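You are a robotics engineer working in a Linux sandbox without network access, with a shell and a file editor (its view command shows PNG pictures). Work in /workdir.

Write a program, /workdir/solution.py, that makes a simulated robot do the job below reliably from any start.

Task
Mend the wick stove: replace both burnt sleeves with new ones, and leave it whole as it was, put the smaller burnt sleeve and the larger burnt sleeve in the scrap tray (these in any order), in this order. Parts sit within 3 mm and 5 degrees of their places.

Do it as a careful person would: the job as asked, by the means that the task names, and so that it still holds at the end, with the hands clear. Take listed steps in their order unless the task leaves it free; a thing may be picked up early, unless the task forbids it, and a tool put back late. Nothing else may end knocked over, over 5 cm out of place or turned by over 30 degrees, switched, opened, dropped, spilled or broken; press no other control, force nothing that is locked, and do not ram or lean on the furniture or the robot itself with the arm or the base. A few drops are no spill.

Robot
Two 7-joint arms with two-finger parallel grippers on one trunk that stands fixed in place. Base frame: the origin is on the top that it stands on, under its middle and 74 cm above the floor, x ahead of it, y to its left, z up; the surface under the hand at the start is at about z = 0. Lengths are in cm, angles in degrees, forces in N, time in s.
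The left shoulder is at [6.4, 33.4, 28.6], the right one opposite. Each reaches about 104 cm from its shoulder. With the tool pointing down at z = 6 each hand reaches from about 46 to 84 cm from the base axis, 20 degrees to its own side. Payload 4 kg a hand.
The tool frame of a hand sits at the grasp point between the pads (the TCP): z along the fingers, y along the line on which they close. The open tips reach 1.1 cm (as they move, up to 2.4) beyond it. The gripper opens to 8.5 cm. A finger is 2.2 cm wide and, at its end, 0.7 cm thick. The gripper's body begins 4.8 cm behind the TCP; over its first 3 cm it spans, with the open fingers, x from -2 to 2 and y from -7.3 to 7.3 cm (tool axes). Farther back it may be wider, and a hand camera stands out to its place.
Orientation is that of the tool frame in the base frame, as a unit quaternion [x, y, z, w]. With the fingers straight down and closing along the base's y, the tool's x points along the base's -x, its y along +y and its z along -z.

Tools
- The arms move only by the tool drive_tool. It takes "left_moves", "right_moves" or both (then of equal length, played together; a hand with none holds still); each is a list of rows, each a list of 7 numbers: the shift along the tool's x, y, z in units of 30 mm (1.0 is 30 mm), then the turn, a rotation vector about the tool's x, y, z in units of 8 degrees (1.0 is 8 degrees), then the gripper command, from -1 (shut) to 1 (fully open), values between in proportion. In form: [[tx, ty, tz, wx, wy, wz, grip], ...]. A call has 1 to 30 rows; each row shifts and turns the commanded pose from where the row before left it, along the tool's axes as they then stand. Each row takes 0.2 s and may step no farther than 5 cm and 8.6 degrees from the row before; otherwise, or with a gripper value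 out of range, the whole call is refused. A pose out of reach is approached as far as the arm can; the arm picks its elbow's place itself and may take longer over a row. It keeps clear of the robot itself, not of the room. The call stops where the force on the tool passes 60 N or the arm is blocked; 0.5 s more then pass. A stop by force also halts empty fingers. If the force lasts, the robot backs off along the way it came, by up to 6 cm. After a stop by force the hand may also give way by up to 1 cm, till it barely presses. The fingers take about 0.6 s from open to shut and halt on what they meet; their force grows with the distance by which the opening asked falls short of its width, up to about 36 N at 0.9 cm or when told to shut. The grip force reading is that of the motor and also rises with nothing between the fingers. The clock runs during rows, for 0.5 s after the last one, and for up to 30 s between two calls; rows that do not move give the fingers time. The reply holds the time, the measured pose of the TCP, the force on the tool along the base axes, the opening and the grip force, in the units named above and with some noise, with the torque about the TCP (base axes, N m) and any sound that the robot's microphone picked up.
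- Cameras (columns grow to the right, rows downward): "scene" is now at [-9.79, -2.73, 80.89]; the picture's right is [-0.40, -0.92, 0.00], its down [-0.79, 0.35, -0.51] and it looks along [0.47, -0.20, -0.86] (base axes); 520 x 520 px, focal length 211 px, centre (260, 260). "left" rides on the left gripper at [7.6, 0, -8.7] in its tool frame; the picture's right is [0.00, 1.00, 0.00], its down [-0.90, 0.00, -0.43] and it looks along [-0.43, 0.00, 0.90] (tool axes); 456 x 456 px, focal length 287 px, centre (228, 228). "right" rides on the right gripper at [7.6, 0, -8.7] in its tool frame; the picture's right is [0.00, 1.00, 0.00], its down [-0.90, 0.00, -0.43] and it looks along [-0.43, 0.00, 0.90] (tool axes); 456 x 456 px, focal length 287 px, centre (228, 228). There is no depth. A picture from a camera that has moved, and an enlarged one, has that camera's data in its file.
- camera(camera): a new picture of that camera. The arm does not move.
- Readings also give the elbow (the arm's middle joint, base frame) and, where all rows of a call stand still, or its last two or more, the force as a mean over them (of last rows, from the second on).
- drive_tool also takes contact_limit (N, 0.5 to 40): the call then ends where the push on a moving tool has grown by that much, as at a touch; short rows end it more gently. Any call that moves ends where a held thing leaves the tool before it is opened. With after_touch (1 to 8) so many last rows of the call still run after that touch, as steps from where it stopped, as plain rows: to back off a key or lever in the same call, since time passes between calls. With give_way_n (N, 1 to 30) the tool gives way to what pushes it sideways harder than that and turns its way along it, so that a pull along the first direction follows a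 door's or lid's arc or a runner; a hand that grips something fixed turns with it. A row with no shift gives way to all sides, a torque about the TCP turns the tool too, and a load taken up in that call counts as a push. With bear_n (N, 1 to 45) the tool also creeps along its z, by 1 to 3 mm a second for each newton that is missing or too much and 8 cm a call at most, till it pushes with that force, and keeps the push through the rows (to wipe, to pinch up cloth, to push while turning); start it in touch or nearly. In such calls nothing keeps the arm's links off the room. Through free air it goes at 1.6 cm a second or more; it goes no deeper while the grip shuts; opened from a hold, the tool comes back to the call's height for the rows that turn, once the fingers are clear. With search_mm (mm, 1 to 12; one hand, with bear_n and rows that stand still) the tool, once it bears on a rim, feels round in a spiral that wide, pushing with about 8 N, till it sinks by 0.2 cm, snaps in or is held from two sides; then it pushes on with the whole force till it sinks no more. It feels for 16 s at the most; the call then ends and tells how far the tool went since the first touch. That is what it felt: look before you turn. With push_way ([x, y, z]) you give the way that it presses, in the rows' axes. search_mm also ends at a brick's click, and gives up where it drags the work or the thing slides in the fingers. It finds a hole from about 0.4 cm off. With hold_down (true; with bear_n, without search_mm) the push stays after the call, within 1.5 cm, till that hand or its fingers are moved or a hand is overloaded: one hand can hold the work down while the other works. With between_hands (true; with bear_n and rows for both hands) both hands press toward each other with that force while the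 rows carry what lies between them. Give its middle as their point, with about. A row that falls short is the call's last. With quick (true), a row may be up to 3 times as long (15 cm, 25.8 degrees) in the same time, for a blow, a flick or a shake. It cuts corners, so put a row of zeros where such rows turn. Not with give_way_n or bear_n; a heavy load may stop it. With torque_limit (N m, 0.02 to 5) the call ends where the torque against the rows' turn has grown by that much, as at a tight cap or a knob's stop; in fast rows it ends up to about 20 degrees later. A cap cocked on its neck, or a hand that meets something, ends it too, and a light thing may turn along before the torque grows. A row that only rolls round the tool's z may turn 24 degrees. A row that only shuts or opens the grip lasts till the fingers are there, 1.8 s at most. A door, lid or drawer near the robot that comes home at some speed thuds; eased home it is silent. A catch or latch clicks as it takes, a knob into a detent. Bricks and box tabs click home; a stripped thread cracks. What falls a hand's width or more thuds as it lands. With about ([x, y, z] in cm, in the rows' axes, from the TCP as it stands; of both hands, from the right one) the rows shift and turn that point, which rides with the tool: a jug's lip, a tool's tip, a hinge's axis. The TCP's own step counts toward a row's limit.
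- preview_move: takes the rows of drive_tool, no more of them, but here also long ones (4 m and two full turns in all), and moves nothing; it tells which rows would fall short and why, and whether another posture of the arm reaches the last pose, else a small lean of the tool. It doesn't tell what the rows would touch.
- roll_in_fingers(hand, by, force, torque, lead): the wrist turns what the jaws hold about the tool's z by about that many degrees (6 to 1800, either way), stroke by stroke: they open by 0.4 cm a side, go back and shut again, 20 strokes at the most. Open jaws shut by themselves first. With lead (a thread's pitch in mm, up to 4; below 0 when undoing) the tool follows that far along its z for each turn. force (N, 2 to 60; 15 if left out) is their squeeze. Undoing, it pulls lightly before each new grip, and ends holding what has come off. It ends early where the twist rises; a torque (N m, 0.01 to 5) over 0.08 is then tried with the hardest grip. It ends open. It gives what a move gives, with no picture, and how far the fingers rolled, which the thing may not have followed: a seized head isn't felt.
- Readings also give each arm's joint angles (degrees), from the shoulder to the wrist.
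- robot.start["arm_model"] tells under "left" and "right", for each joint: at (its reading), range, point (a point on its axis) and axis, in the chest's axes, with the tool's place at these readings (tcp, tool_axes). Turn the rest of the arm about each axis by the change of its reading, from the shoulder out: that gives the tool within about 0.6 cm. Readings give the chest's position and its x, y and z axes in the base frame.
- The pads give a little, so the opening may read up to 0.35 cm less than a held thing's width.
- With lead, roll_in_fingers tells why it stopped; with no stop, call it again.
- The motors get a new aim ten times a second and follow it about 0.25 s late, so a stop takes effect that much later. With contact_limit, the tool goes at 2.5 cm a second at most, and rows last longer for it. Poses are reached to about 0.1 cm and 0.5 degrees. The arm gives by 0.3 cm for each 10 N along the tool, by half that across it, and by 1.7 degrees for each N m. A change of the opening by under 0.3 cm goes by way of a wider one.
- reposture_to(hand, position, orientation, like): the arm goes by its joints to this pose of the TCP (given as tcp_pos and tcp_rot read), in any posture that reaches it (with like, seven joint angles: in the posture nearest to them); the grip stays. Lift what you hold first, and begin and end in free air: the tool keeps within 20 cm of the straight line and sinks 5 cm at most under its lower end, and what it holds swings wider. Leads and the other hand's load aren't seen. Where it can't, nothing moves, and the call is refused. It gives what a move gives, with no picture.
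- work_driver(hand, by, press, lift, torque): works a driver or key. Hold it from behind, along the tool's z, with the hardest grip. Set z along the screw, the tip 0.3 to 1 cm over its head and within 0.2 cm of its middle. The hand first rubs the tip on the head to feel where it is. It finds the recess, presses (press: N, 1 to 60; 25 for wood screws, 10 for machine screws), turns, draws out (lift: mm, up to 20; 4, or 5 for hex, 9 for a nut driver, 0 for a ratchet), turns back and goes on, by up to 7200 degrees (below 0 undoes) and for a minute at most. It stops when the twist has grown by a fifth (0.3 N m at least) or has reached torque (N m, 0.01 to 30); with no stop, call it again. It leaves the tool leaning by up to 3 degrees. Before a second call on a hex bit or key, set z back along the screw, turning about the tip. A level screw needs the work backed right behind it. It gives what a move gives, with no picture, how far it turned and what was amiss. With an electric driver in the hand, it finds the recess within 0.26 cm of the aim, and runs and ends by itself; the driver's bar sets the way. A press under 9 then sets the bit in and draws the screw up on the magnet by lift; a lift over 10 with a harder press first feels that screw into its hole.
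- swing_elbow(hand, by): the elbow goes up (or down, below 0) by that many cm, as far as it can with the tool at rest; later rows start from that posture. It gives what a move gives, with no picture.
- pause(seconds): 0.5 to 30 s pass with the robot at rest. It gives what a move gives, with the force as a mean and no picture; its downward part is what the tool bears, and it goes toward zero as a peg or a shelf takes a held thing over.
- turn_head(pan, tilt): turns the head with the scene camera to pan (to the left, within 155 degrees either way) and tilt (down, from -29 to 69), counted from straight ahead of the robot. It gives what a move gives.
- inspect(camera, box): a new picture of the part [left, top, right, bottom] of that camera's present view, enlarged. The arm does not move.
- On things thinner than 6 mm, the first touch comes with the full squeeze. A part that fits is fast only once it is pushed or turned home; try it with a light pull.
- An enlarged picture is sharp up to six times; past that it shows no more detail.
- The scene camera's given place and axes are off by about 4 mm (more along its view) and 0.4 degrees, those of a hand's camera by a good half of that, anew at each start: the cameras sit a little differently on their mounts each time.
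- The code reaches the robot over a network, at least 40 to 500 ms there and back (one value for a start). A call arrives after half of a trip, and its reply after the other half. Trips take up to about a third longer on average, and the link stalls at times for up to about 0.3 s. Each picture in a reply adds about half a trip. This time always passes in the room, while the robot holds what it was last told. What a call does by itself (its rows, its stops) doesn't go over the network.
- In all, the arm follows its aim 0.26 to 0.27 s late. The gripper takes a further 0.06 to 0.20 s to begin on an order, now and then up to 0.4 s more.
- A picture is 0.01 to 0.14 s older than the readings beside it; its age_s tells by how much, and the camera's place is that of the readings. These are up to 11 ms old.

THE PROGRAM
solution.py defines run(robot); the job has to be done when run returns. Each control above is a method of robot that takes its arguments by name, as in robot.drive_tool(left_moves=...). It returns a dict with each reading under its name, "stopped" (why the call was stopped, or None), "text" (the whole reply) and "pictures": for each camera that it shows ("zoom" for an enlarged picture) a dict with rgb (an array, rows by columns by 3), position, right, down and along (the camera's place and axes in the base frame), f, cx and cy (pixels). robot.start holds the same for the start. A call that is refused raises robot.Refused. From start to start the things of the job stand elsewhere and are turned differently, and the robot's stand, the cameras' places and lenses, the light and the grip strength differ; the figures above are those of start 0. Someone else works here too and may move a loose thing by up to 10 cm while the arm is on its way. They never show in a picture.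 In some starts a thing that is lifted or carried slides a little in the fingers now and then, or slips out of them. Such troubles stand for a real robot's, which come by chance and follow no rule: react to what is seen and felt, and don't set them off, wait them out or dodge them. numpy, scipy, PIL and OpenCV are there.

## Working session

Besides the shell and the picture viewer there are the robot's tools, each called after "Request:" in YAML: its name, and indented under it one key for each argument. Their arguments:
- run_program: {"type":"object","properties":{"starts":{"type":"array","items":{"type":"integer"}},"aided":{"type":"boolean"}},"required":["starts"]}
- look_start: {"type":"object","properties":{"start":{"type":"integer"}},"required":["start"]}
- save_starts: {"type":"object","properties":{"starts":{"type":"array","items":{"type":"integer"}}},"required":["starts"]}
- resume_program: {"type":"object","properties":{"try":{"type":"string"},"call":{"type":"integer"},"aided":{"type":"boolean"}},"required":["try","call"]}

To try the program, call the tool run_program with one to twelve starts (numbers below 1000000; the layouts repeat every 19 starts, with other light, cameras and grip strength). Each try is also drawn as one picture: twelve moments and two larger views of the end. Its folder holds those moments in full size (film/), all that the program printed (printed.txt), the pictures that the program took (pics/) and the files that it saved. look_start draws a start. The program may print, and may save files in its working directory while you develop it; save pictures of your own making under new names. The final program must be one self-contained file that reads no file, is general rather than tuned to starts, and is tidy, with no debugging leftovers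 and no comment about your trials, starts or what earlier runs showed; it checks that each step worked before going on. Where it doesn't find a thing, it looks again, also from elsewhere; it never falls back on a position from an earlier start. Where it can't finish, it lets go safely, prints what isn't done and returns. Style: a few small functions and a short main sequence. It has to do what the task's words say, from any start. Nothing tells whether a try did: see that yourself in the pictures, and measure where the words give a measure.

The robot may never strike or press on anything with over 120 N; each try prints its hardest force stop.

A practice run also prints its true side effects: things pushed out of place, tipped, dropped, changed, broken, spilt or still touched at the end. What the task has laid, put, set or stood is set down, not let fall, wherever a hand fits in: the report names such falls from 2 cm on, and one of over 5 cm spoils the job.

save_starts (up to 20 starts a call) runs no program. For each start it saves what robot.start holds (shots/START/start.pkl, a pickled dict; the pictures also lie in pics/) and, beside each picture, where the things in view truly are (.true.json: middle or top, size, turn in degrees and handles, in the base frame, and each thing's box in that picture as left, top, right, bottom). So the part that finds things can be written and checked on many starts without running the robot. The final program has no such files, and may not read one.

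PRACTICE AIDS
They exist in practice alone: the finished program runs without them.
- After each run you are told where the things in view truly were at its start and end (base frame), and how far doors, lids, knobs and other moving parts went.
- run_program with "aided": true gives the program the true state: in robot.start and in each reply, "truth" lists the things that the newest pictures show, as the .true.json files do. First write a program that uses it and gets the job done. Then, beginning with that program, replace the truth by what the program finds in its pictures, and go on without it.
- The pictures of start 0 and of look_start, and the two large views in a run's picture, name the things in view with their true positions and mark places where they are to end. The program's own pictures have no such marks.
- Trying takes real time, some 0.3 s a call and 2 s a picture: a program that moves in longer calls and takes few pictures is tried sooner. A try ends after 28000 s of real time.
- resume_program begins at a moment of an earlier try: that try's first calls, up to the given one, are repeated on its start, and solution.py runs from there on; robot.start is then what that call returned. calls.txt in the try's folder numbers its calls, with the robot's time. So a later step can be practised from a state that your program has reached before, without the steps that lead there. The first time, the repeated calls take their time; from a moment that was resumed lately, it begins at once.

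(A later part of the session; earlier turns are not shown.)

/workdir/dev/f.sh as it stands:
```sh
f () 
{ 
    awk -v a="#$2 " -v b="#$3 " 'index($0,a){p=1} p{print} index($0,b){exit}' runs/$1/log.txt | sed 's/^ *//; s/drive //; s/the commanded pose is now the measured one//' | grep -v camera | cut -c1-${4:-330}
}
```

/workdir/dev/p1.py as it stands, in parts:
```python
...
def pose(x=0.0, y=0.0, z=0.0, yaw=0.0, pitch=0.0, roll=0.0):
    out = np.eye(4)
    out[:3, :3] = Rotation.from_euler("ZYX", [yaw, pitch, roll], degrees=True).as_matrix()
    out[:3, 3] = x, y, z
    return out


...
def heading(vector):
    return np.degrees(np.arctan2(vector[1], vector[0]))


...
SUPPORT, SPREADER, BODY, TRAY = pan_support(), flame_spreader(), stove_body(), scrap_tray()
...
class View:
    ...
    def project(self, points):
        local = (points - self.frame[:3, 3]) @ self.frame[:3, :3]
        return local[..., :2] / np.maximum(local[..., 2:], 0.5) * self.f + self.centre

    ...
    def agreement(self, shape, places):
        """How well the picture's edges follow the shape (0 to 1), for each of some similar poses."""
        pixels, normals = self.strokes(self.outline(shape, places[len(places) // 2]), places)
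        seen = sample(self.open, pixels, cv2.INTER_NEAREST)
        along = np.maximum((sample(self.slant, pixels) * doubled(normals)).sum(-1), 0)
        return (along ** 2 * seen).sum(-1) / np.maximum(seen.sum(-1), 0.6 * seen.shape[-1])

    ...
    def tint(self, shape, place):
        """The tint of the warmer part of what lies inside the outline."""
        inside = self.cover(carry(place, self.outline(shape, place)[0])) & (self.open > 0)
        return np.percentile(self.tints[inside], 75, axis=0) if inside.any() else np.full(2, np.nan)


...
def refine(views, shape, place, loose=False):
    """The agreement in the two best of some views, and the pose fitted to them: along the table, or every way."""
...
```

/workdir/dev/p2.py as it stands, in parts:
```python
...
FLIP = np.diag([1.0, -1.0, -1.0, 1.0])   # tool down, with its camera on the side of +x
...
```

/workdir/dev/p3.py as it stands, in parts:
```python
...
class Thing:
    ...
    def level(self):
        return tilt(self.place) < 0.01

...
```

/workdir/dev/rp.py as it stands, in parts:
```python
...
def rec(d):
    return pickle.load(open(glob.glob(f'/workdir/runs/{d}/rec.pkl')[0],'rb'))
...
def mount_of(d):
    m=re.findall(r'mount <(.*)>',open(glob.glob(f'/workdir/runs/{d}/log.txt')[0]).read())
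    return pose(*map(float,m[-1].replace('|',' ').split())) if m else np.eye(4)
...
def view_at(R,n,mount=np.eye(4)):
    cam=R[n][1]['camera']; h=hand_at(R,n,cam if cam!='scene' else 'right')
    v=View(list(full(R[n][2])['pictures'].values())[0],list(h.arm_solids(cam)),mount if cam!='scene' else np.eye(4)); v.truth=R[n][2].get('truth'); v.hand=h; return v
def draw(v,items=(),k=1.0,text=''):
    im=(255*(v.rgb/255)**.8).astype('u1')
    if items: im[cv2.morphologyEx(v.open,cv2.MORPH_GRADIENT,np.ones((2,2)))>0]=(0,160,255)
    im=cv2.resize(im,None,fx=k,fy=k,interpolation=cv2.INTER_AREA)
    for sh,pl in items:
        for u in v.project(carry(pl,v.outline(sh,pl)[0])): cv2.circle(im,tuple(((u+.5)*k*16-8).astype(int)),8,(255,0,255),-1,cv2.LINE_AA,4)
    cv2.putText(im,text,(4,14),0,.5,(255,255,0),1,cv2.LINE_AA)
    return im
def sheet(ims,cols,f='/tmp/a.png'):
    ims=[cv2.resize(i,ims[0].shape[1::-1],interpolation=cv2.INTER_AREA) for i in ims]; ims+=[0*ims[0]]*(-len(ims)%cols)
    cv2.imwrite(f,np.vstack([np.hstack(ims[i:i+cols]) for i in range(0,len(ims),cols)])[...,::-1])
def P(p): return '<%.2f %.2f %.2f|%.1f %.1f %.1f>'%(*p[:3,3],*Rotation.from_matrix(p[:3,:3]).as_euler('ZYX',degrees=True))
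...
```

Request:
run_program:
  starts: [0,1,4,5,7,9,10,11]
  aided: true

```text
start 0: the program ran to its end; ended at 517 s after 178 calls; force stops 0; side effects: stove inner old was dropped, not set down; burnt sleeve was let fall 14 cm into its place; picture: runs/013_start0/film.png
truly, at the start (base frame, cm): new sleeve middle [63.6, -35.0, 3.4], turned 158.0 degrees; new sleeve middle [38.3, -52.7, 4.2], turned 116.0 degrees; flame spreader middle [12.0, -10.6, 17.6], turned -45.0 degrees; pan support middle [12.7, -9.9, 20.6], turned -45.0 degrees; burnt sleeve middle [12.0, -10.6, 11.9], turned -45.0 degrees; stove scrap top [32.9, -24.7, 0.4], turned -177.0 degrees; leaflet middle [49.2, -6.3, 13.3], turned -48.0 degrees; scrap tray middle [32.9, -24.7, 1.3], turned -177.0 degrees; wick stove body middle [11.9, -10.7, 10.4], turned -45.0 degrees
truly, at the end (base frame, cm): new sleeve middle [63.6, -35.0, 3.4], turned 158.0 degrees; new sleeve middle [38.3, -52.7, 4.2], turned 116.0 degrees; flame spreader middle [31.1, -15.3, 1.4], turned -147.0 degrees; pan support middle [17.8, 15.7, 1.0], turned -45.0 degrees; burnt sleeve middle [22.0, -15.7, 2.0], turned -34.0 degrees; burnt sleeve middle [46.1, -41.0, 3.4], turned -61.0 degrees; stove scrap top [32.9, -24.8, 0.4], turned -176.0 degrees; wick stove body middle [11.9, -10.7, 10.4], turned -45.0 degrees; scrap tray middle [32.9, -24.8, 1.3], turned -176.0 degrees; leaflet middle [49.2, -6.3, 13.3], turned -48.0 degrees
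TEST DROP #46 flame spreader 3
mishap #46 the arm was stopped on its way
found #55 flame spreader [ 31. -15.   1.] 0 err [ 0.1  -0.09 -0.05] tilt 180
TEST DROP #95 smaller burnt sleeve 2
mishap #95 the arm was stopped on its way
found #104 smaller burnt sleeve [ 22. -16.   2.] 89 err [-0.02  0.04 -0.33] tilt 90
mishap #115 the fingers met something on their way to the smaller burnt sleeve
found #123 smaller burnt sleeve [ 22. -16.   2.] 90 err [-0.02  0.05 -0.33] tilt 90
mishap #137 the fingers met something on their way to the smaller burnt sleeve
found #145 smaller burnt sleeve [ 22. -16.   2.] 90 err [-0.03  0.03 -0.36] tilt 90
mishap #156 the fingers met something on their way to the smaller burnt sleeve
found #164 smaller burnt sleeve [ 22. -16.   2.] 90 err [-0.04  0.04 -0.32] tilt 90
mishap #175 the fingers met something on their way to the smaller burnt sleeve
Cannot go on: the fingers met something on their way to the smaller burnt sleeve
Not done: set aside the smaller burnt sleeve
Not done: fit in the smaller new sleeve
Not done: fit in the larger new sleeve
Not done: fit in the flame spreader
Not done: fit in the pan support
Not done: scrap the smaller burnt sleeve
Not done: scrap the larger burnt sleeve

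start 1: the program ran to its end; ended at 826 s after 312 calls; force stops 0; side effects: stove spreader is still touched; picture: runs/013_start1/film.png
truly, at the start (base frame, cm): new sleeve middle [36.2, -56.5, 3.4], turned 1.0 degrees; new sleeve middle [36.8, -21.2, 4.2], turned 97.0 degrees; flame spreader middle [12.0, -10.6, 17.6], turned -45.0 degrees; pan support middle [12.7, -9.9, 20.6], turned -45.0 degrees; burnt sleeve middle [12.0, -10.6, 11.9], turned -45.0 degrees; stove scrap top [60.4, -45.5, 0.4], turned 100.0 degrees
truly, at the end (base frame, cm): new sleeve middle [12.0, -10.7, 11.9], turned 9.0 degrees; new sleeve middle [11.9, -10.6, 12.7], turned 76.0 degrees; flame spreader middle [5.4, 2.8, 2.3], turned -111.0 degrees; pan support middle [27.7, 12.9, 1.0], turned -45.0 degrees; burnt sleeve middle [42.9, -44.8, 4.2], turned -59.0 degrees; burnt sleeve middle [36.0, -33.9, 3.4], turned -48.0 degrees; stove scrap top [60.4, -45.5, 0.4], turned 100.0 degrees; leaflet middle [64.1, -16.7, 13.3], turned -43.0 degrees; scrap tray middle [60.4, -45.5, 1.3], turned 100.0 degrees; lamp oil bottle middle [92.3, -35.0, 10.3], turned -23.0 degrees
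TEST DROP #70 larger burnt sleeve 2
mishap #70 the arm was stopped on its way
found #79 larger burnt sleeve [ 12. -11.  12.] 0 err [-0.09  0.12 -0.  ] tilt 0
slid #97 larger burnt sleeve <0.34 0.02 0.21|0.1 -3.8 1.1>
slid #99 larger burnt sleeve <-0.37 -0.04 -0.21|-0.3 4.2 -1.0>
TEST DROP #136 smaller new sleeve 9
mishap #136 the arm was stopped on its way
found #145 smaller new sleeve [ 33. -20.   4.] 0 err [-0.16 -0.02  0.  ] tilt 0
mishap #182 the arm was stopped on its way
found #191 larger new sleeve [ 39. -23.   3.] 0 err [0.25 0.14 0.  ] tilt 0
TEST DROP #226 flame spreader 6
mishap #226 the arm was stopped on its way
found #235 flame spreader [ 12. -11.  14.] 153 err [  6.92 -13.9   11.84] tilt 118
mishap #243 there is no room for the hand with the flame spreader
found #253 flame spreader [ 12. -11.  16.] 169 err [  6.84 -13.35  13.24] tilt 119
mishap #262 there is no room for the hand with the flame spreader
found #271 flame spreader [ 36. -34.   7.] 6 err [ 30.93 -37.08   4.79] tilt 120
mishap #288 the fingers missed the flame spreader
found #296 flame spreader [ 67. -40.   2.] 54 err [ 61.12 -42.92  -0.09] tilt 121
moved #309 flame spreader 11.1
mishap #309 there is no room for the hand with the flame spreader
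Cannot go on: there is no room for the hand with the flame spreader
Not done: fit in the flame spreader
Not done: fit in the pan support
Not done: scrap the smaller burnt sleeve
Not done: scrap the larger burnt sleeve

start 4: the program ran to its end; ended at 696 s after 316 calls; force stops 0; side effects: none; picture: runs/013_start4/film.png
truly, at the start (base frame, cm): new sleeve middle [60.0, -39.6, 3.4], turned 119.0 degrees; new sleeve middle [34.4, -19.8, 4.2], turned 39.0 degrees; flame spreader middle [12.0, -10.6, 17.6], turned -45.0 degrees; pan support middle [12.7, -9.9, 20.6], turned -45.0 degrees; burnt sleeve middle [12.0, -10.6, 11.9], turned -45.0 degrees; stove scrap top [32.6, -37.8, 0.4], turned -136.0 degrees; leaflet middle [59.0, -11.1, 13.3], turned -44.0 degrees; scrap tray middle [32.6, -37.8, 1.3], turned -136.0 degrees
truly, at the end (base frame, cm): new sleeve middle [12.1, -10.6, 11.9], turned 92.0 degrees; new sleeve middle [12.0, -10.7, 12.7], turned 68.0 degrees; flame spreader middle [11.9, -10.6, 17.6], turned 32.0 degrees; pan support middle [12.7, -9.8, 20.6], turned -45.0 degrees; burnt sleeve middle [37.6, -35.6, 4.6], turned -62.0 degrees; burnt sleeve middle [30.5, -41.4, 3.8], turned -43.0 degrees; stove scrap top [32.6, -37.8, 0.4], turned -136.0 degrees; scrap tray middle [32.6, -37.8, 1.3], turned -136.0 degrees; leaflet middle [59.0, -11.1, 13.3], turned -44.0 degrees
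TEST DROP #56 flame spreader 5
mishap #56 the arm was stopped on its way
found #65 flame spreader [ 44. -14.   1.] 0 err [ 0.03 -0.02 -0.05] tilt 0
TEST DROP #126 smaller new sleeve 6
mishap #126 the arm was stopped on its way
found #135 smaller new sleeve [ 27. -15.   4.] 7 err [ 0.06  0.38 -0.67] tilt 0
TEST DROP #174 larger new sleeve 8
mishap #174 the arm was stopped on its way
found #183 larger new sleeve [ 49. -29.   3.] 0 err [-0.03  0.15  0.  ] tilt 0

start 5: the program ran to its end; ended at 683 s after 285 calls; force stops 0; side effects: none; picture: runs/013_start5/film.png
truly, at the start (base frame, cm): new sleeve middle [45.0, -42.3, 3.4], turned -31.0 degrees; new sleeve middle [53.9, -36.9, 4.2], turned -123.0 degrees; flame spreader middle [12.0, -10.6, 17.6], turned -45.0 degrees; pan support middle [12.7, -9.9, 20.6], turned -45.0 degrees; burnt sleeve middle [12.0, -10.6, 11.9], turned -45.0 degrees; stove scrap top [31.0, -30.1, 0.4], turned 84.0 degrees; leaflet middle [53.7, -6.6, 13.3], turned -45.0 degrees; scrap tray middle [31.0, -30.1, 1.3], turned 84.0 degrees
truly, at the end (base frame, cm): new sleeve middle [12.0, -10.6, 11.9], turned -16.0 degrees; new sleeve middle [12.0, -10.5, 12.7], turned -138.0 degrees; flame spreader middle [22.4, -13.2, 2.9], turned -77.0 degrees; pan support middle [20.9, 16.7, 1.0], turned -45.0 degrees; burnt sleeve middle [55.1, -62.1, 4.2], turned 49.0 degrees; burnt sleeve middle [46.1, -31.1, 3.4], turned -91.0 degrees; stove scrap top [31.1, -30.1, 0.4], turned 83.0 degrees; scrap tray middle [31.1, -30.1, 1.3], turned 83.0 degrees; leaflet middle [53.7, -6.6, 13.3], turned -45.0 degrees; wick stove body middle [11.9, -10.7, 10.4], turned -45.0 degrees
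TEST DROP #97 smaller burnt sleeve 7
mishap #97 the arm was stopped on its way
found #106 smaller burnt sleeve [ 23. -21.   2.] 89 err [-0.22  0.03 -0.5 ] tilt 90
mishap #125 the smaller burnt sleeve has shifted on its way
TEST DROP #196 flame spreader 1
mishap #196 the arm was stopped on its way
found #205 flame spreader [ 27. -13.   1.] 0 err [-0.15  0.02 -0.05] tilt 0
TEST DROP #225 flame spreader 9
mishap #225 the arm was stopped on its way
found #234 flame spreader [ 12. -10.  15.] 2 err [-10.6    2.74  11.98] tilt 65
mishap #250 the fingers met something on their way to the flame spreader
found #258 flame spreader [ 12. -11.  14.] 155 err [-10.73   2.35  11.42] tilt 65
mishap #266 there is no room for the hand with the flame spreader
found #274 flame spreader [ 12. -10.  14.] 159 err [-10.66   2.79  10.87] tilt 65
mishap #282 there is no room for the hand with the flame spreader
Cannot go on: there is no room for the hand with the flame spreader
Not done: fit in the flame spreader
Not done: fit in the pan support
Not done: scrap the smaller burnt sleeve
Not done: scrap the larger burnt sleeve

start 7: the program ran to its end; ended at 653 s after 297 calls; force stops 0; side effects: none; picture: runs/013_start7/film.png
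truly, at the start (base frame, cm): new sleeve middle [51.8, -35.3, 3.4], turned 69.0 degrees; new sleeve middle [47.0, -59.5, 4.2], turned 37.0 degrees; flame spreader middle [12.0, -10.6, 17.6], turned -45.0 degrees; pan support middle [12.7, -9.9, 20.6], turned -45.0 degrees; burnt sleeve middle [12.0, -10.6, 11.9], turned -45.0 degrees; stove scrap top [28.6, -36.5, 0.4], turned -114.0 degrees; leaflet middle [51.3, -6.4, 13.3], turned -45.0 degrees
truly, at the end (base frame, cm): new sleeve middle [12.0, -10.6, 11.9], turned 69.0 degrees; new sleeve middle [12.1, -10.6, 12.7], turned 64.0 degrees; flame spreader middle [12.1, -10.6, 17.6], turned -45.0 degrees; pan support middle [12.8, -9.9, 20.6], turned -45.0 degrees; burnt sleeve middle [29.0, -30.8, 4.6], turned -34.0 degrees; burnt sleeve middle [27.9, -40.7, 3.8], turned -14.0 degrees; stove scrap top [28.6, -36.5, 0.4], turned -114.0 degrees; scrap tray middle [28.6, -36.5, 1.3], turned -114.0 degrees; wick stove body middle [11.9, -10.8, 10.4], turned -45.0 degrees; leaflet middle [51.3, -6.4, 13.3], turned -45.0 degrees
TEST DROP #27 pan support 5
mishap #27 the arm was stopped on its way
found #36 pan support [15.  2.  3.] 20 err [-0.85 -0.54  0.13] tilt 21
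TEST DROP #200 smaller burnt sleeve 2
mishap #200 the arm was stopped on its way
found #209 smaller burnt sleeve [ 31. -18.   4.] 0 err [ 0.04 -0.06  0.  ] tilt 0
TEST DROP #230 smaller burnt sleeve 2
mishap #230 the arm was stopped on its way
found #239 smaller burnt sleeve [ 31. -18.   4.] 0 err [ 0.01 -0.05  0.  ] tilt 0

start 9: the program ran to its end; ended at 854 s after 342 calls; force stops 0; side effects: none; picture: runs/013_start9/film.png
truly, at the start (base frame, cm): new sleeve middle [55.6, -31.4, 3.4], turned -17.0 degrees; new sleeve middle [45.8, -44.1, 4.2], turned 30.0 degrees; flame spreader middle [12.0, -10.6, 17.6], turned -45.0 degrees; pan support middle [12.7, -9.9, 20.6], turned -45.0 degrees; burnt sleeve middle [12.0, -10.6, 11.9], turned -45.0 degrees; stove scrap top [38.6, -18.8, 0.4], turned -48.0 degrees; leaflet middle [59.2, -9.1, 13.3], turned -46.0 degrees; scrap tray middle [38.6, -18.8, 1.3], turned -48.0 degrees
truly, at the end (base frame, cm): new sleeve middle [12.0, -10.6, 11.9], turned 55.0 degrees; new sleeve middle [12.0, -10.5, 12.7], turned 32.0 degrees; flame spreader middle [12.1, -10.5, 17.6], turned -46.0 degrees; pan support middle [12.8, -9.9, 20.6], turned -46.0 degrees; burnt sleeve middle [41.0, -23.8, 4.6], turned -50.0 degrees; burnt sleeve middle [36.3, -15.9, 3.8], turned 104.0 degrees; stove scrap top [38.9, -18.9, 0.4], turned -48.0 degrees; scrap tray middle [38.9, -18.9, 1.3], turned -48.0 degrees; leaflet middle [59.2, -9.1, 13.3], turned -46.0 degrees; wick stove body middle [11.9, -10.7, 10.4], turned -45.0 degrees
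TEST DROP #28 pan support 2
mishap #28 the arm was stopped on its way
found #37 pan support [12. -9. 19.] 34 err [-0.58 -0.62 -0.46] tilt 34
slid #96 larger burnt sleeve <0.31 0.10 0.20|0.3 -2.6 -0.4>
TEST DROP #97 larger burnt sleeve 1
mishap #97 the arm was stopped on its way
found #106 larger burnt sleeve [ 12. -11.  12.] 0 err [-0.02  0.1  -0.  ] tilt 0
TEST DROP #128 larger burnt sleeve 10
mishap #128 the arm was stopped on its way
found #151 larger burnt sleeve [26. -4.  4.] 88 err [ 0.3  -0.39  0.74] tilt 90
moved #227 larger new sleeve 8.7

start 10: the program ran to its end; ended at 404 s after 96 calls; force stops 0; side effects: none; picture: runs/013_start10/film.png
truly, at the start (base frame, cm): new sleeve middle [48.7, -51.1, 3.4], turned 95.0 degrees; new sleeve middle [34.3, -40.0, 4.2], turned -123.0 degrees; flame spreader middle [12.0, -10.6, 17.6], turned -45.0 degrees; pan support middle [12.7, -9.9, 20.6], turned -45.0 degrees; burnt sleeve middle [12.0, -10.6, 11.9], turned -45.0 degrees; stove scrap top [43.3, -22.9, 0.4], turned 137.0 degrees
truly, at the end (base frame, cm): new sleeve middle [48.7, -51.1, 3.4], turned 95.0 degrees; new sleeve middle [34.3, -40.0, 4.2], turned -123.0 degrees; flame spreader middle [12.1, -10.7, 17.6], turned -46.0 degrees; pan support middle [14.0, 7.8, 1.0], turned 68.0 degrees; burnt sleeve middle [12.1, -10.6, 12.7], turned -45.0 degrees; burnt sleeve middle [12.1, -10.6, 11.9], turned -45.0 degrees; stove scrap top [43.3, -22.9, 0.4], turned 137.0 degrees; leaflet middle [60.1, -13.0, 13.3], turned -42.0 degrees; scrap tray middle [43.3, -22.9, 1.3], turned 137.0 degrees
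TEST DROP #29 pan support 4
mishap #29 the arm was stopped on its way
found #39 pan support [13.  8.  1.] 180 err [-0.99  0.42  0.09] tilt 180
mishap #45 there is no room for the hand with the pan support
found #54 pan support [13.  8.  1.] 179 err [-0.98  0.43  0.09] tilt 180
mishap #61 there is no room for the hand with the pan support
found #70 pan support [13.  8.  1.] 179 err [-0.98  0.43  0.11] tilt 180
mishap #77 there is no room for the hand with the pan support
found #86 pan support [13.  8.  1.] 179 err [-0.97  0.42  0.13] tilt 180
mishap #93 there is no room for the hand with the pan support
Cannot go on: there is no room for the hand with the pan support
Not done: set aside the pan support
Not done: set aside the flame spreader
Not done: set aside the larger burnt sleeve
Not done: set aside the smaller burnt sleeve
Not done: fit in the smaller new sleeve
Not done: fit in the larger new sleeve
Not done: fit in the flame spreader
Not done: fit in the pan support
Not done: scrap the smaller burnt sleeve
Not done: scrap the larger burnt sleeve

start 11: the program ran to its end; ended at 697 s after 312 calls; force stops 0; side effects: none; picture: runs/013_start11/film.png
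truly, at the start (base frame, cm): new sleeve middle [60.2, -49.1, 3.4], turned 26.0 degrees; new sleeve middle [36.9, -50.6, 4.2], turned 178.0 degrees; flame spreader middle [12.0, -10.6, 17.6], turned -45.0 degrees; pan support middle [12.7, -9.9, 20.6], turned -45.0 degrees; burnt sleeve middle [12.0, -10.6, 12.7], turned -45.0 degrees; burnt sleeve middle [12.0, -10.6, 11.9], turned -45.0 degrees; stove scrap top [28.0, -28.4, 0.4], turned 127.0 degrees; leaflet middle [51.9, -8.4, 13.3], turned -31.0 degrees; scrap tray middle [28.0, -28.4, 1.3], turned 127.0 degrees
truly, at the end (base frame, cm): new sleeve middle [12.0, -10.5, 11.9], turned 28.0 degrees; flame spreader middle [11.9, -10.6, 17.6], turned -46.0 degrees; pan support middle [12.7, -9.9, 20.6], turned -45.0 degrees; burnt sleeve middle [32.6, -31.2, 4.6], turned -96.0 degrees; burnt sleeve middle [26.1, -24.9, 3.8], turned -24.0 degrees; stove scrap top [28.0, -28.4, 0.4], turned 127.0 degrees; scrap tray middle [28.0, -28.4, 1.3], turned 127.0 degrees; leaflet middle [51.9, -8.4, 13.3], turned -31.0 degrees; wick stove body middle [11.9, -10.8, 10.4], turned -45.0 degrees
TEST DROP #29 pan support 7
mishap #29 the arm was stopped on its way
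found #38 pan support [14.  5.  3.] 15 err [-0.69 -0.78  0.17] tilt 15
TEST DROP #115 smaller burnt sleeve 5
mishap #115 the arm was stopped on its way
found #124 smaller burnt sleeve [ 33. -14.   2.] 89 err [ 0.01 -0.12 -0.15] tilt 90
TEST DROP #225 pan support 1
mishap #225 the arm was stopped on its way
found #235 pan support [23. 25.  1.] 0 err [-1.02 -0.31 -0.  ] tilt 0
```

```bash
cd /workdir; python3 dev/rp.py 013_start0 51 53 112 114 013_start1 231 233 235 013_start5 230 232 234 013_start10 36 38; . dev/f.sh; f 013_start0 108 117 200; f 013_start5 112 142 200
```

```text
< sightings [[0.79 <32.93 -24.51 -0.00|3.7 0.0 0.0>] [0.58 <34.75 -24.38 -0.00|3.7 0.0 0.0>]] scrap tray tint [0.78 0.09] err [ 0.03  0.29 -0.  ] tilt 0
< spot 0.26 <32.93 -24.50 -0.00|3.7 0.0 0.0> 0.79 err [ 0.03  0.3  -0.  ] tilt 0
> pick  smaller burnt sleeve
> travel  <23.35 -13.71 12.63|55.2 0.0 180.0>
#109 t 291.7 <23.28 -13.69 12.66|55.2 -0.0 -0.4> F 0 -1 0 gap 8.47 J 35 12 -15 134 7 34 0 
< spot 0.18 <24.34 -12.26 1.79|-149.1 89.2 -24.6> 0.88 err [-0.04 -0.02 -0.16] tilt 90
> travel  <23.93 -12.93 8.20|55.5 10.7 -179.7>
#111 t 294.1 <23.83 -13.03 8.24|55.8 10.9 0.6> F 0 0 0 gap 6.0 J 40 26 -12 127 9 39 -2 
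< spot 0.17 <24.37 -12.22 1.95|154.0 89.7 -81.6> 0.82 err [-0.01  0.02 -0.04] tilt 90
#113 t 295.6 <23.87 -12.98 8.35|55.7 10.2 0.1> F 0 0 0 gap 6.0 J 40 26 -11 127 9 38 -3 
#114 t 297.7 <23.71 -13.23 5.63|55.7 10.2 0.4> F 1 0 2 gap 6.0 J 41 30 -10 129 11 32 -4 3.5 TOUCH
#115 t 298.7 <23.72 -13.22 5.63|55.7 10.2 0.4> F 0 1 1 gap 6.0 J 41 30 -10 129 11 32 -4 3.5 TOUCH
MISHAP the fingers met something on their way to the smaller burnt sleeve
> draw_back 
#116 t 299.7 <23.71 -13.22 5.63|55.7 10.0 0.3> F 1 0 0 gap 6.0 J 41 30 -10 129 11 32 -4 
#117 t 301.8 <23.77 -13.23 13.63|55.8 10.0 0.2> F 0 -1 0 gap 6.0 J 38 18 -14 124 6 49 0 
< spot 0.60 <23.06 -24.77 2.00|-165.2 88.6 110.9> 0.84 err [ 0.01  0.01 -0.04] tilt 90
> travel  <25.13 -17.36 8.20|85.8 10.3 -168.5>
#113 t 290.6 <25.18 -17.32 8.17|85.8 10.5 11.3> F 0 0 -1 gap 5.99 J 54 27 20 127 -12 43 60 
< spot 0.06 <23.03 -24.72 2.01|171.9 88.1 88.4> 0.87 err [0.   0.06 0.01] tilt 90
#115 t 292.0 <25.30 -17.39 8.30|85.5 9.6 12.2> F 0 1 0 gap 5.99 J 52 27 20 127 -13 44 62 
#116 t 295.2 <23.92 -18.14 2.99|85.5 9.7 12.3> F 0 -1 0 gap 5.99 J 49 35 15 132 -18 31 66 3.5
#117 t 296.6 <23.95 -18.09 3.00|85.4 9.7 12.3> F -1 0 0 gap 3.96 J 49 35 15 132 -18 31 66 
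#119 t 298.4 <24.06 -18.11 4.44|85.5 9.6 12.2> F -1 -1 0 gap 3.96 J 51 32 18 131 -18 34 66 10
< check_hold None smaller burnt sleeve <-6.49 -0.03 -2.19|1.5 80.1 1.2> 0.73 err [-0.05 -0.04  0.02] tilt 90
> set_aside  smaller burnt sleeve
> travel  <50.10 -59.48 11.77|-32.0 -80.1 -178.3>
#121 t 306.6 <45.62 -50.68 16.00|-6.4 1.9 2.5> F 0 -1 -1 gap 3.96 J 6 34 48 100 -29 62 46 
#122 t 309.0 <50.19 -59.32 16.68|-30.3 0.1 -0.3> F 0 -1 -1 gap 3.96 J -1 43 53 86 -35 69 29 
#123 swing t 310.9 <50.20 -59.32 16.72|-30.3 -0.1 -0.2> F 0 0 -1 gap 3.96 J -18 36 22 85 -14 62 12  !! right hand out of reach, approached as far as the arm can: row 1
#124 t 315.6 <50.15 -59.58 11.83|-31.4 -54.5 1.2> F 0 0 -1 gap 3.96 J -50 42 -24 141 -9 -56 18 
< check_hold None smaller burnt sleeve <-6.60 -0.10 -2.20|8.8 80.0 8.1> 0.93 err [-0.07  0.01 -0.14] tilt 154
MISHAP the smaller burnt sleeve has shifted on its way
> draw_back 
#126 t 316.9 <50.13 -59.59 11.82|-31.4 -54.5 1.2> F 0 1 0 gap 3.96 J -50 42 -24 141 -9 -56 18 
#127 t 318.6 <50.09 -59.68 13.88|-31.4 -54.5 1.2> F 0 -1 0 gap 3.96 J -51 38 -24 140 -10 -51 18 10
> take_stock  None
> set_aside  smaller burnt sleeve
> travel  <54.15 -61.43 11.89|-34.3 -80.1 -177.2>
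#128 t 322.1 <54.03 -61.39 11.98|-34.1 -79.9 2.4> F 0 0 -1 gap 3.96 J -44 68 -18 138 3 -104 17 
< check_hold None smaller burnt sleeve <-6.57 -0.07 -2.18|14.6 79.9 14.0> 0.90 err [-0.01 -0.05 -0.17] tilt 180
#130 t 323.3 <54.12 -61.41 11.86|-35.9 -80.4 3.8> F 0 -1 0 gap 3.96 J -44 69 -18 138 2 -105 17 
> lower  <55.00 -62.00 0.00|-30.0 0.0 0.0>
#131 t 325.5 <54.10 -61.40 8.28|-36.5 -80.4 4.0> F 0 0 -1 gap 3.96 J -43 75 -16 135 3 -109 17 3.5
#132 t 326.5 <54.22 -61.41 8.50|-35.4 -79.9 2.9> F 0 0 0 gap 3.96 J -43 74 -17 135 2 -108 17 
#133 t 329.6 <54.26 -61.45 6.73|-33.0 -80.1 0.3> F 0 0 1 gap 3.96 J -42 77 -16 133 3 -109 18 3.5 TOUCH
#134 t 331.0 <54.26 -61.45 6.72|-33.0 -80.1 0.3> F 0 1 0 gap 6.01 J -42 77 -16 133 3 -109 18 
#135 t 335.9 <54.16 -61.44 16.64|-32.4 -0.1 0.1> F 0 0 -1 gap 6.01 J -19 41 23 75 -16 67 10 
< spot 0.04 <55.03 -62.04 0.00|-30.0 0.0 0.0> 0.85 err [-0.07  0.06  0.  ] tilt 180
> travel  <11.94 -10.57 32.00|-14.9 0.0 180.0>
#137 swing t 337.4 <54.17 -61.47 16.67|-32.3 -0.2 0.1> F 0 0 1 gap 6.01 J -26 40 8 74 -6 66 3  !! right hand out of reach, approached as far as the arm can: row 1
#138 t 344.4 <16.74 -11.64 24.63|-16.6 0.0 0.0> F 0 0 0 gap 8.51 J 42 -5 -19 123 -2 62 -76 
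#139 t 346.4 <11.95 -10.42 32.35|-15.2 0.0 0.2> F 0 0 1 gap 8.51 J 44 -11 -24 112 -4 78 -82 
< spot 0.02 <11.96 -10.56 0.00|-14.9 0.0 0.0> 0.66 
> travel  <31.06 -30.13 21.00|-5.2 0.0 180.0>
#141 t 351.6 <31.15 -29.93 20.93|-5.3 0.2 -0.0> F 0 1 1 gap 8.51 J 11 0 4 126 0 54 -12 
```

View /tmp/a.png

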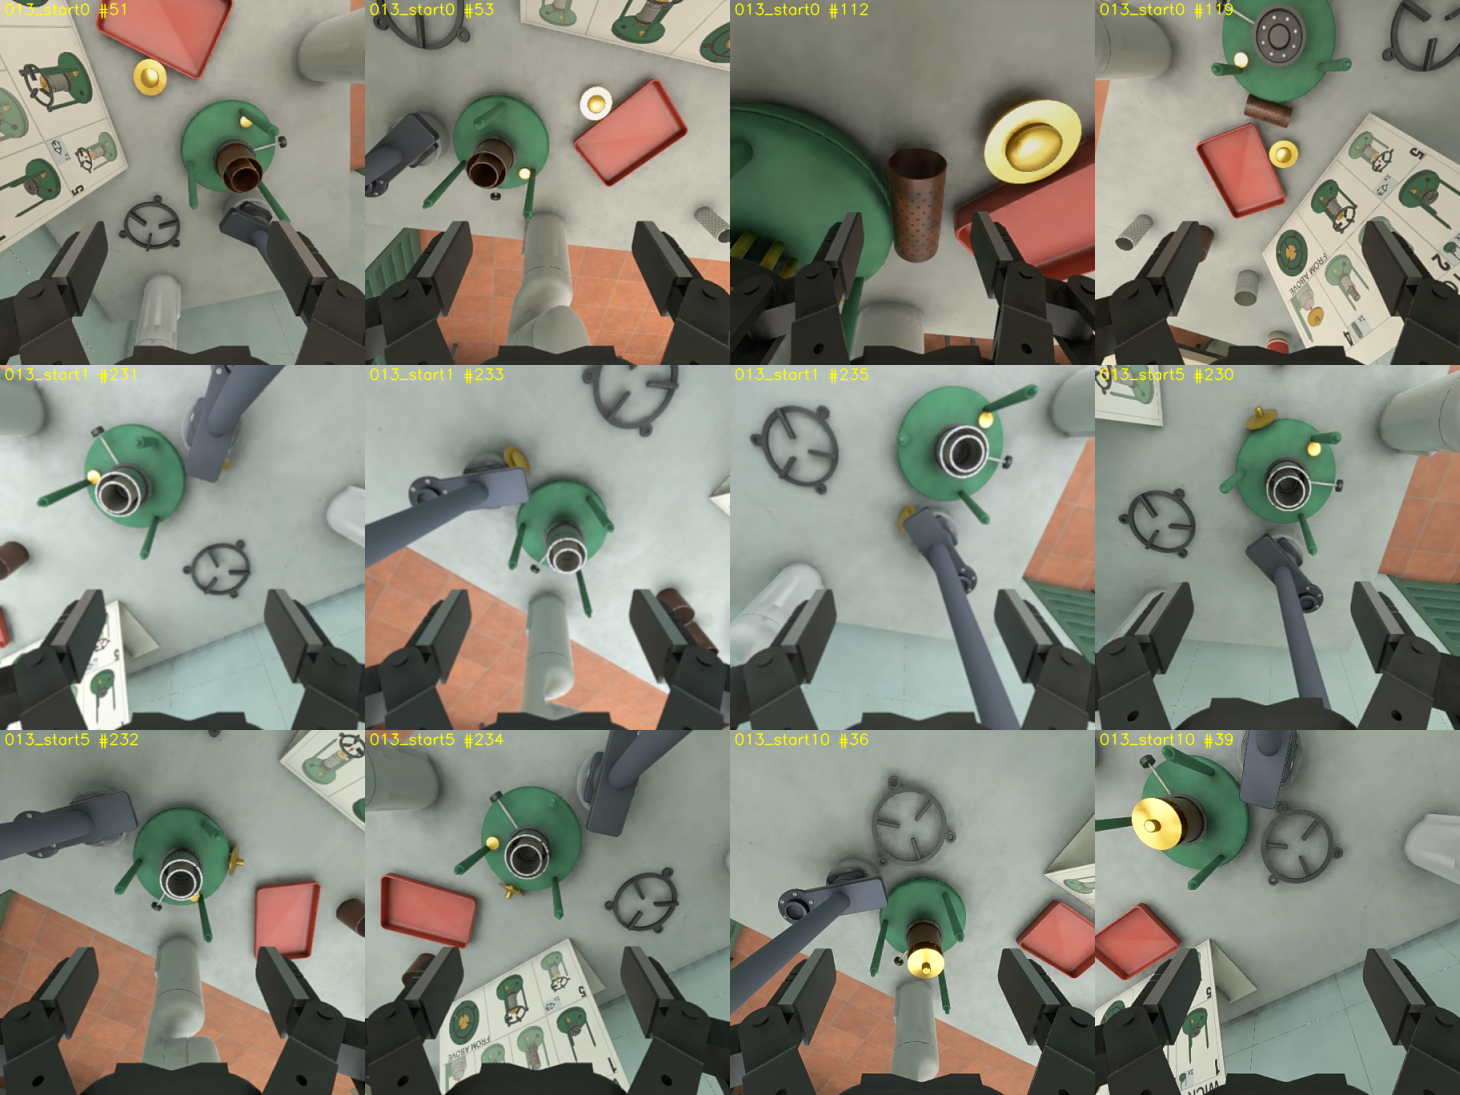

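```bash
cd /workdir; cat > /tmp/t.py <<'E'
import sys; sys.path.insert(0,'/workdir/dev')
from rp import *
d='013_start0'; R=rec(d); M=mount_of(d)
v=view_at(R,112,M); pl=pose(31.1,-15.3,2.75)@FLIP
s,p=refine([v],SPREADER,pl,loose=True); print(s,P(p))
ims=[draw(v,[(SPREADER,p)],k=4)[400:1000,1224:1824]]
d='013_start5'; R=rec(d); M=mount_of(d); vs=[view_at(R,n,M) for n in (230,232,234)]
best=max((refine(vs,SPREADER,pose(22.4,-13.2,2.9,yaw,65)@pose(z=-1.4),loose=True) for yaw in range(-60,40,10)),key=score_of); print(best[0],P(best[1]))
for v in vs:
    u=(v.project(best[1][:3,3])*8).astype(int); print(v.agreement(SPREADER,best[1][None]),v.tint(SPREADER,best[1])); ims.append(draw(v,[(SPREADER,best[1])],k=8)[u[1]-200:u[1]+200,u[0]-200:u[0]+200])
sheet([cv2.resize(i,(400,400),interpolation=cv2.INTER_AREA) for i in ims],4)
# knob by triangulation
px=[(1338-1095,486-365),(175,906-730),(497-365,811-730)]
A=0;b=0
for v,u in zip(vs,px):
    o=v.frame[:3,3]; r=v.level(np.array([u])/.8,0)[0]-o; r/=norm(r); Q=np.eye(3)-np.outer(r,r); A=A+Q; b=b+Q@o
k=np.linalg.solve(A,b)-[12,-10.6,0]; print('knob',norm(k[:2]),heading(k)+15,k[2])
E
python3 /tmp/t.py;  . dev/f.sh; f 013_start9 128 156 200 | grep -v "^#\|travel"
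```

```text
0.7125769613091789 <31.05 -15.28 2.73|-0.0 -0.2 179.0>
0.5281209573402044 <21.17 -12.76 2.02|-12.9 62.4 4.2>
[0.59086043] [0.27327394 0.8742296 ]
[0.46538149] [0.22716999 0.72722286]
[0.32071863] [0.20249724 0.6705266 ]
knob 6.987437324117459 -111.51404189456524 10.860573709517434
MISHAP the arm was stopped on its way
> draw_back 
< draw_back larger burnt sleeve 
> take_stock  larger burnt sleeve
> search  larger burnt sleeve
< recognise [0.35 <53.63 -10.30 -0.00|0.0 0.0 0.0>] larger burnt sleeve err [28.33 -6.4   0.4 ] tilt 90
< recognise [0.37 <12.79 -11.02 8.50|-15.1 0.0 0.0>] larger burnt sleeve err [-12.51  -7.12   8.9 ] tilt 90
< recognise [0.45 <44.94 -15.97 2.36|45.7 67.4 3.1>] larger burnt sleeve err [21.96 -9.95  0.66] tilt 90
< recognise [0.50 <10.09 -10.04 5.02|-13.0 25.0 2.1>] larger burnt sleeve err [-13.84  -6.58   5.1 ] tilt 90
< recognise [0.51 <11.58 -10.78 5.53|-1.0 10.2 0.9>] larger burnt sleeve err [-13.12  -6.95   5.88] tilt 90
< recognise [0 None] larger burnt sleeve 
< recognise [0.44 <12.95 -10.95 8.50|-15.1 0.0 0.0>] larger burnt sleeve err [-12.35  -7.05   8.9 ] tilt 90
< recognise [0.33 <-26.84 -22.86 2.17|124.1 89.8 30.6>] larger burnt sleeve err [-52.34 -15.56  -0.81] tilt 90
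< recognise [0.50 <12.64 -10.12 5.91|-102.9 5.6 4.1>] larger burnt sleeve err [-12.97  -6.49   6.29] tilt 90
< recognise [0.51 <12.08 -10.74 5.73|-0.3 0.1 -1.2>] larger burnt sleeve err [-13.21  -6.77   6.12] tilt 90
< recognise [0.38 <94.20 -34.65 0.00|0.0 0.0 0.0>] larger burnt sleeve err [ 68.9  -30.75   0.4 ] tilt 90
< recognise [0 None] larger burnt sleeve 
< recognise [0.71 <28.97 -4.74 3.62|150.0 87.9 -22.4>] larger burnt sleeve err [ 0.3  -0.39  0.74] tilt 90
< search None None
< spot 0.02 <12.11 -10.62 0.00|-15.0 0.0 0.0> 0.63 
```

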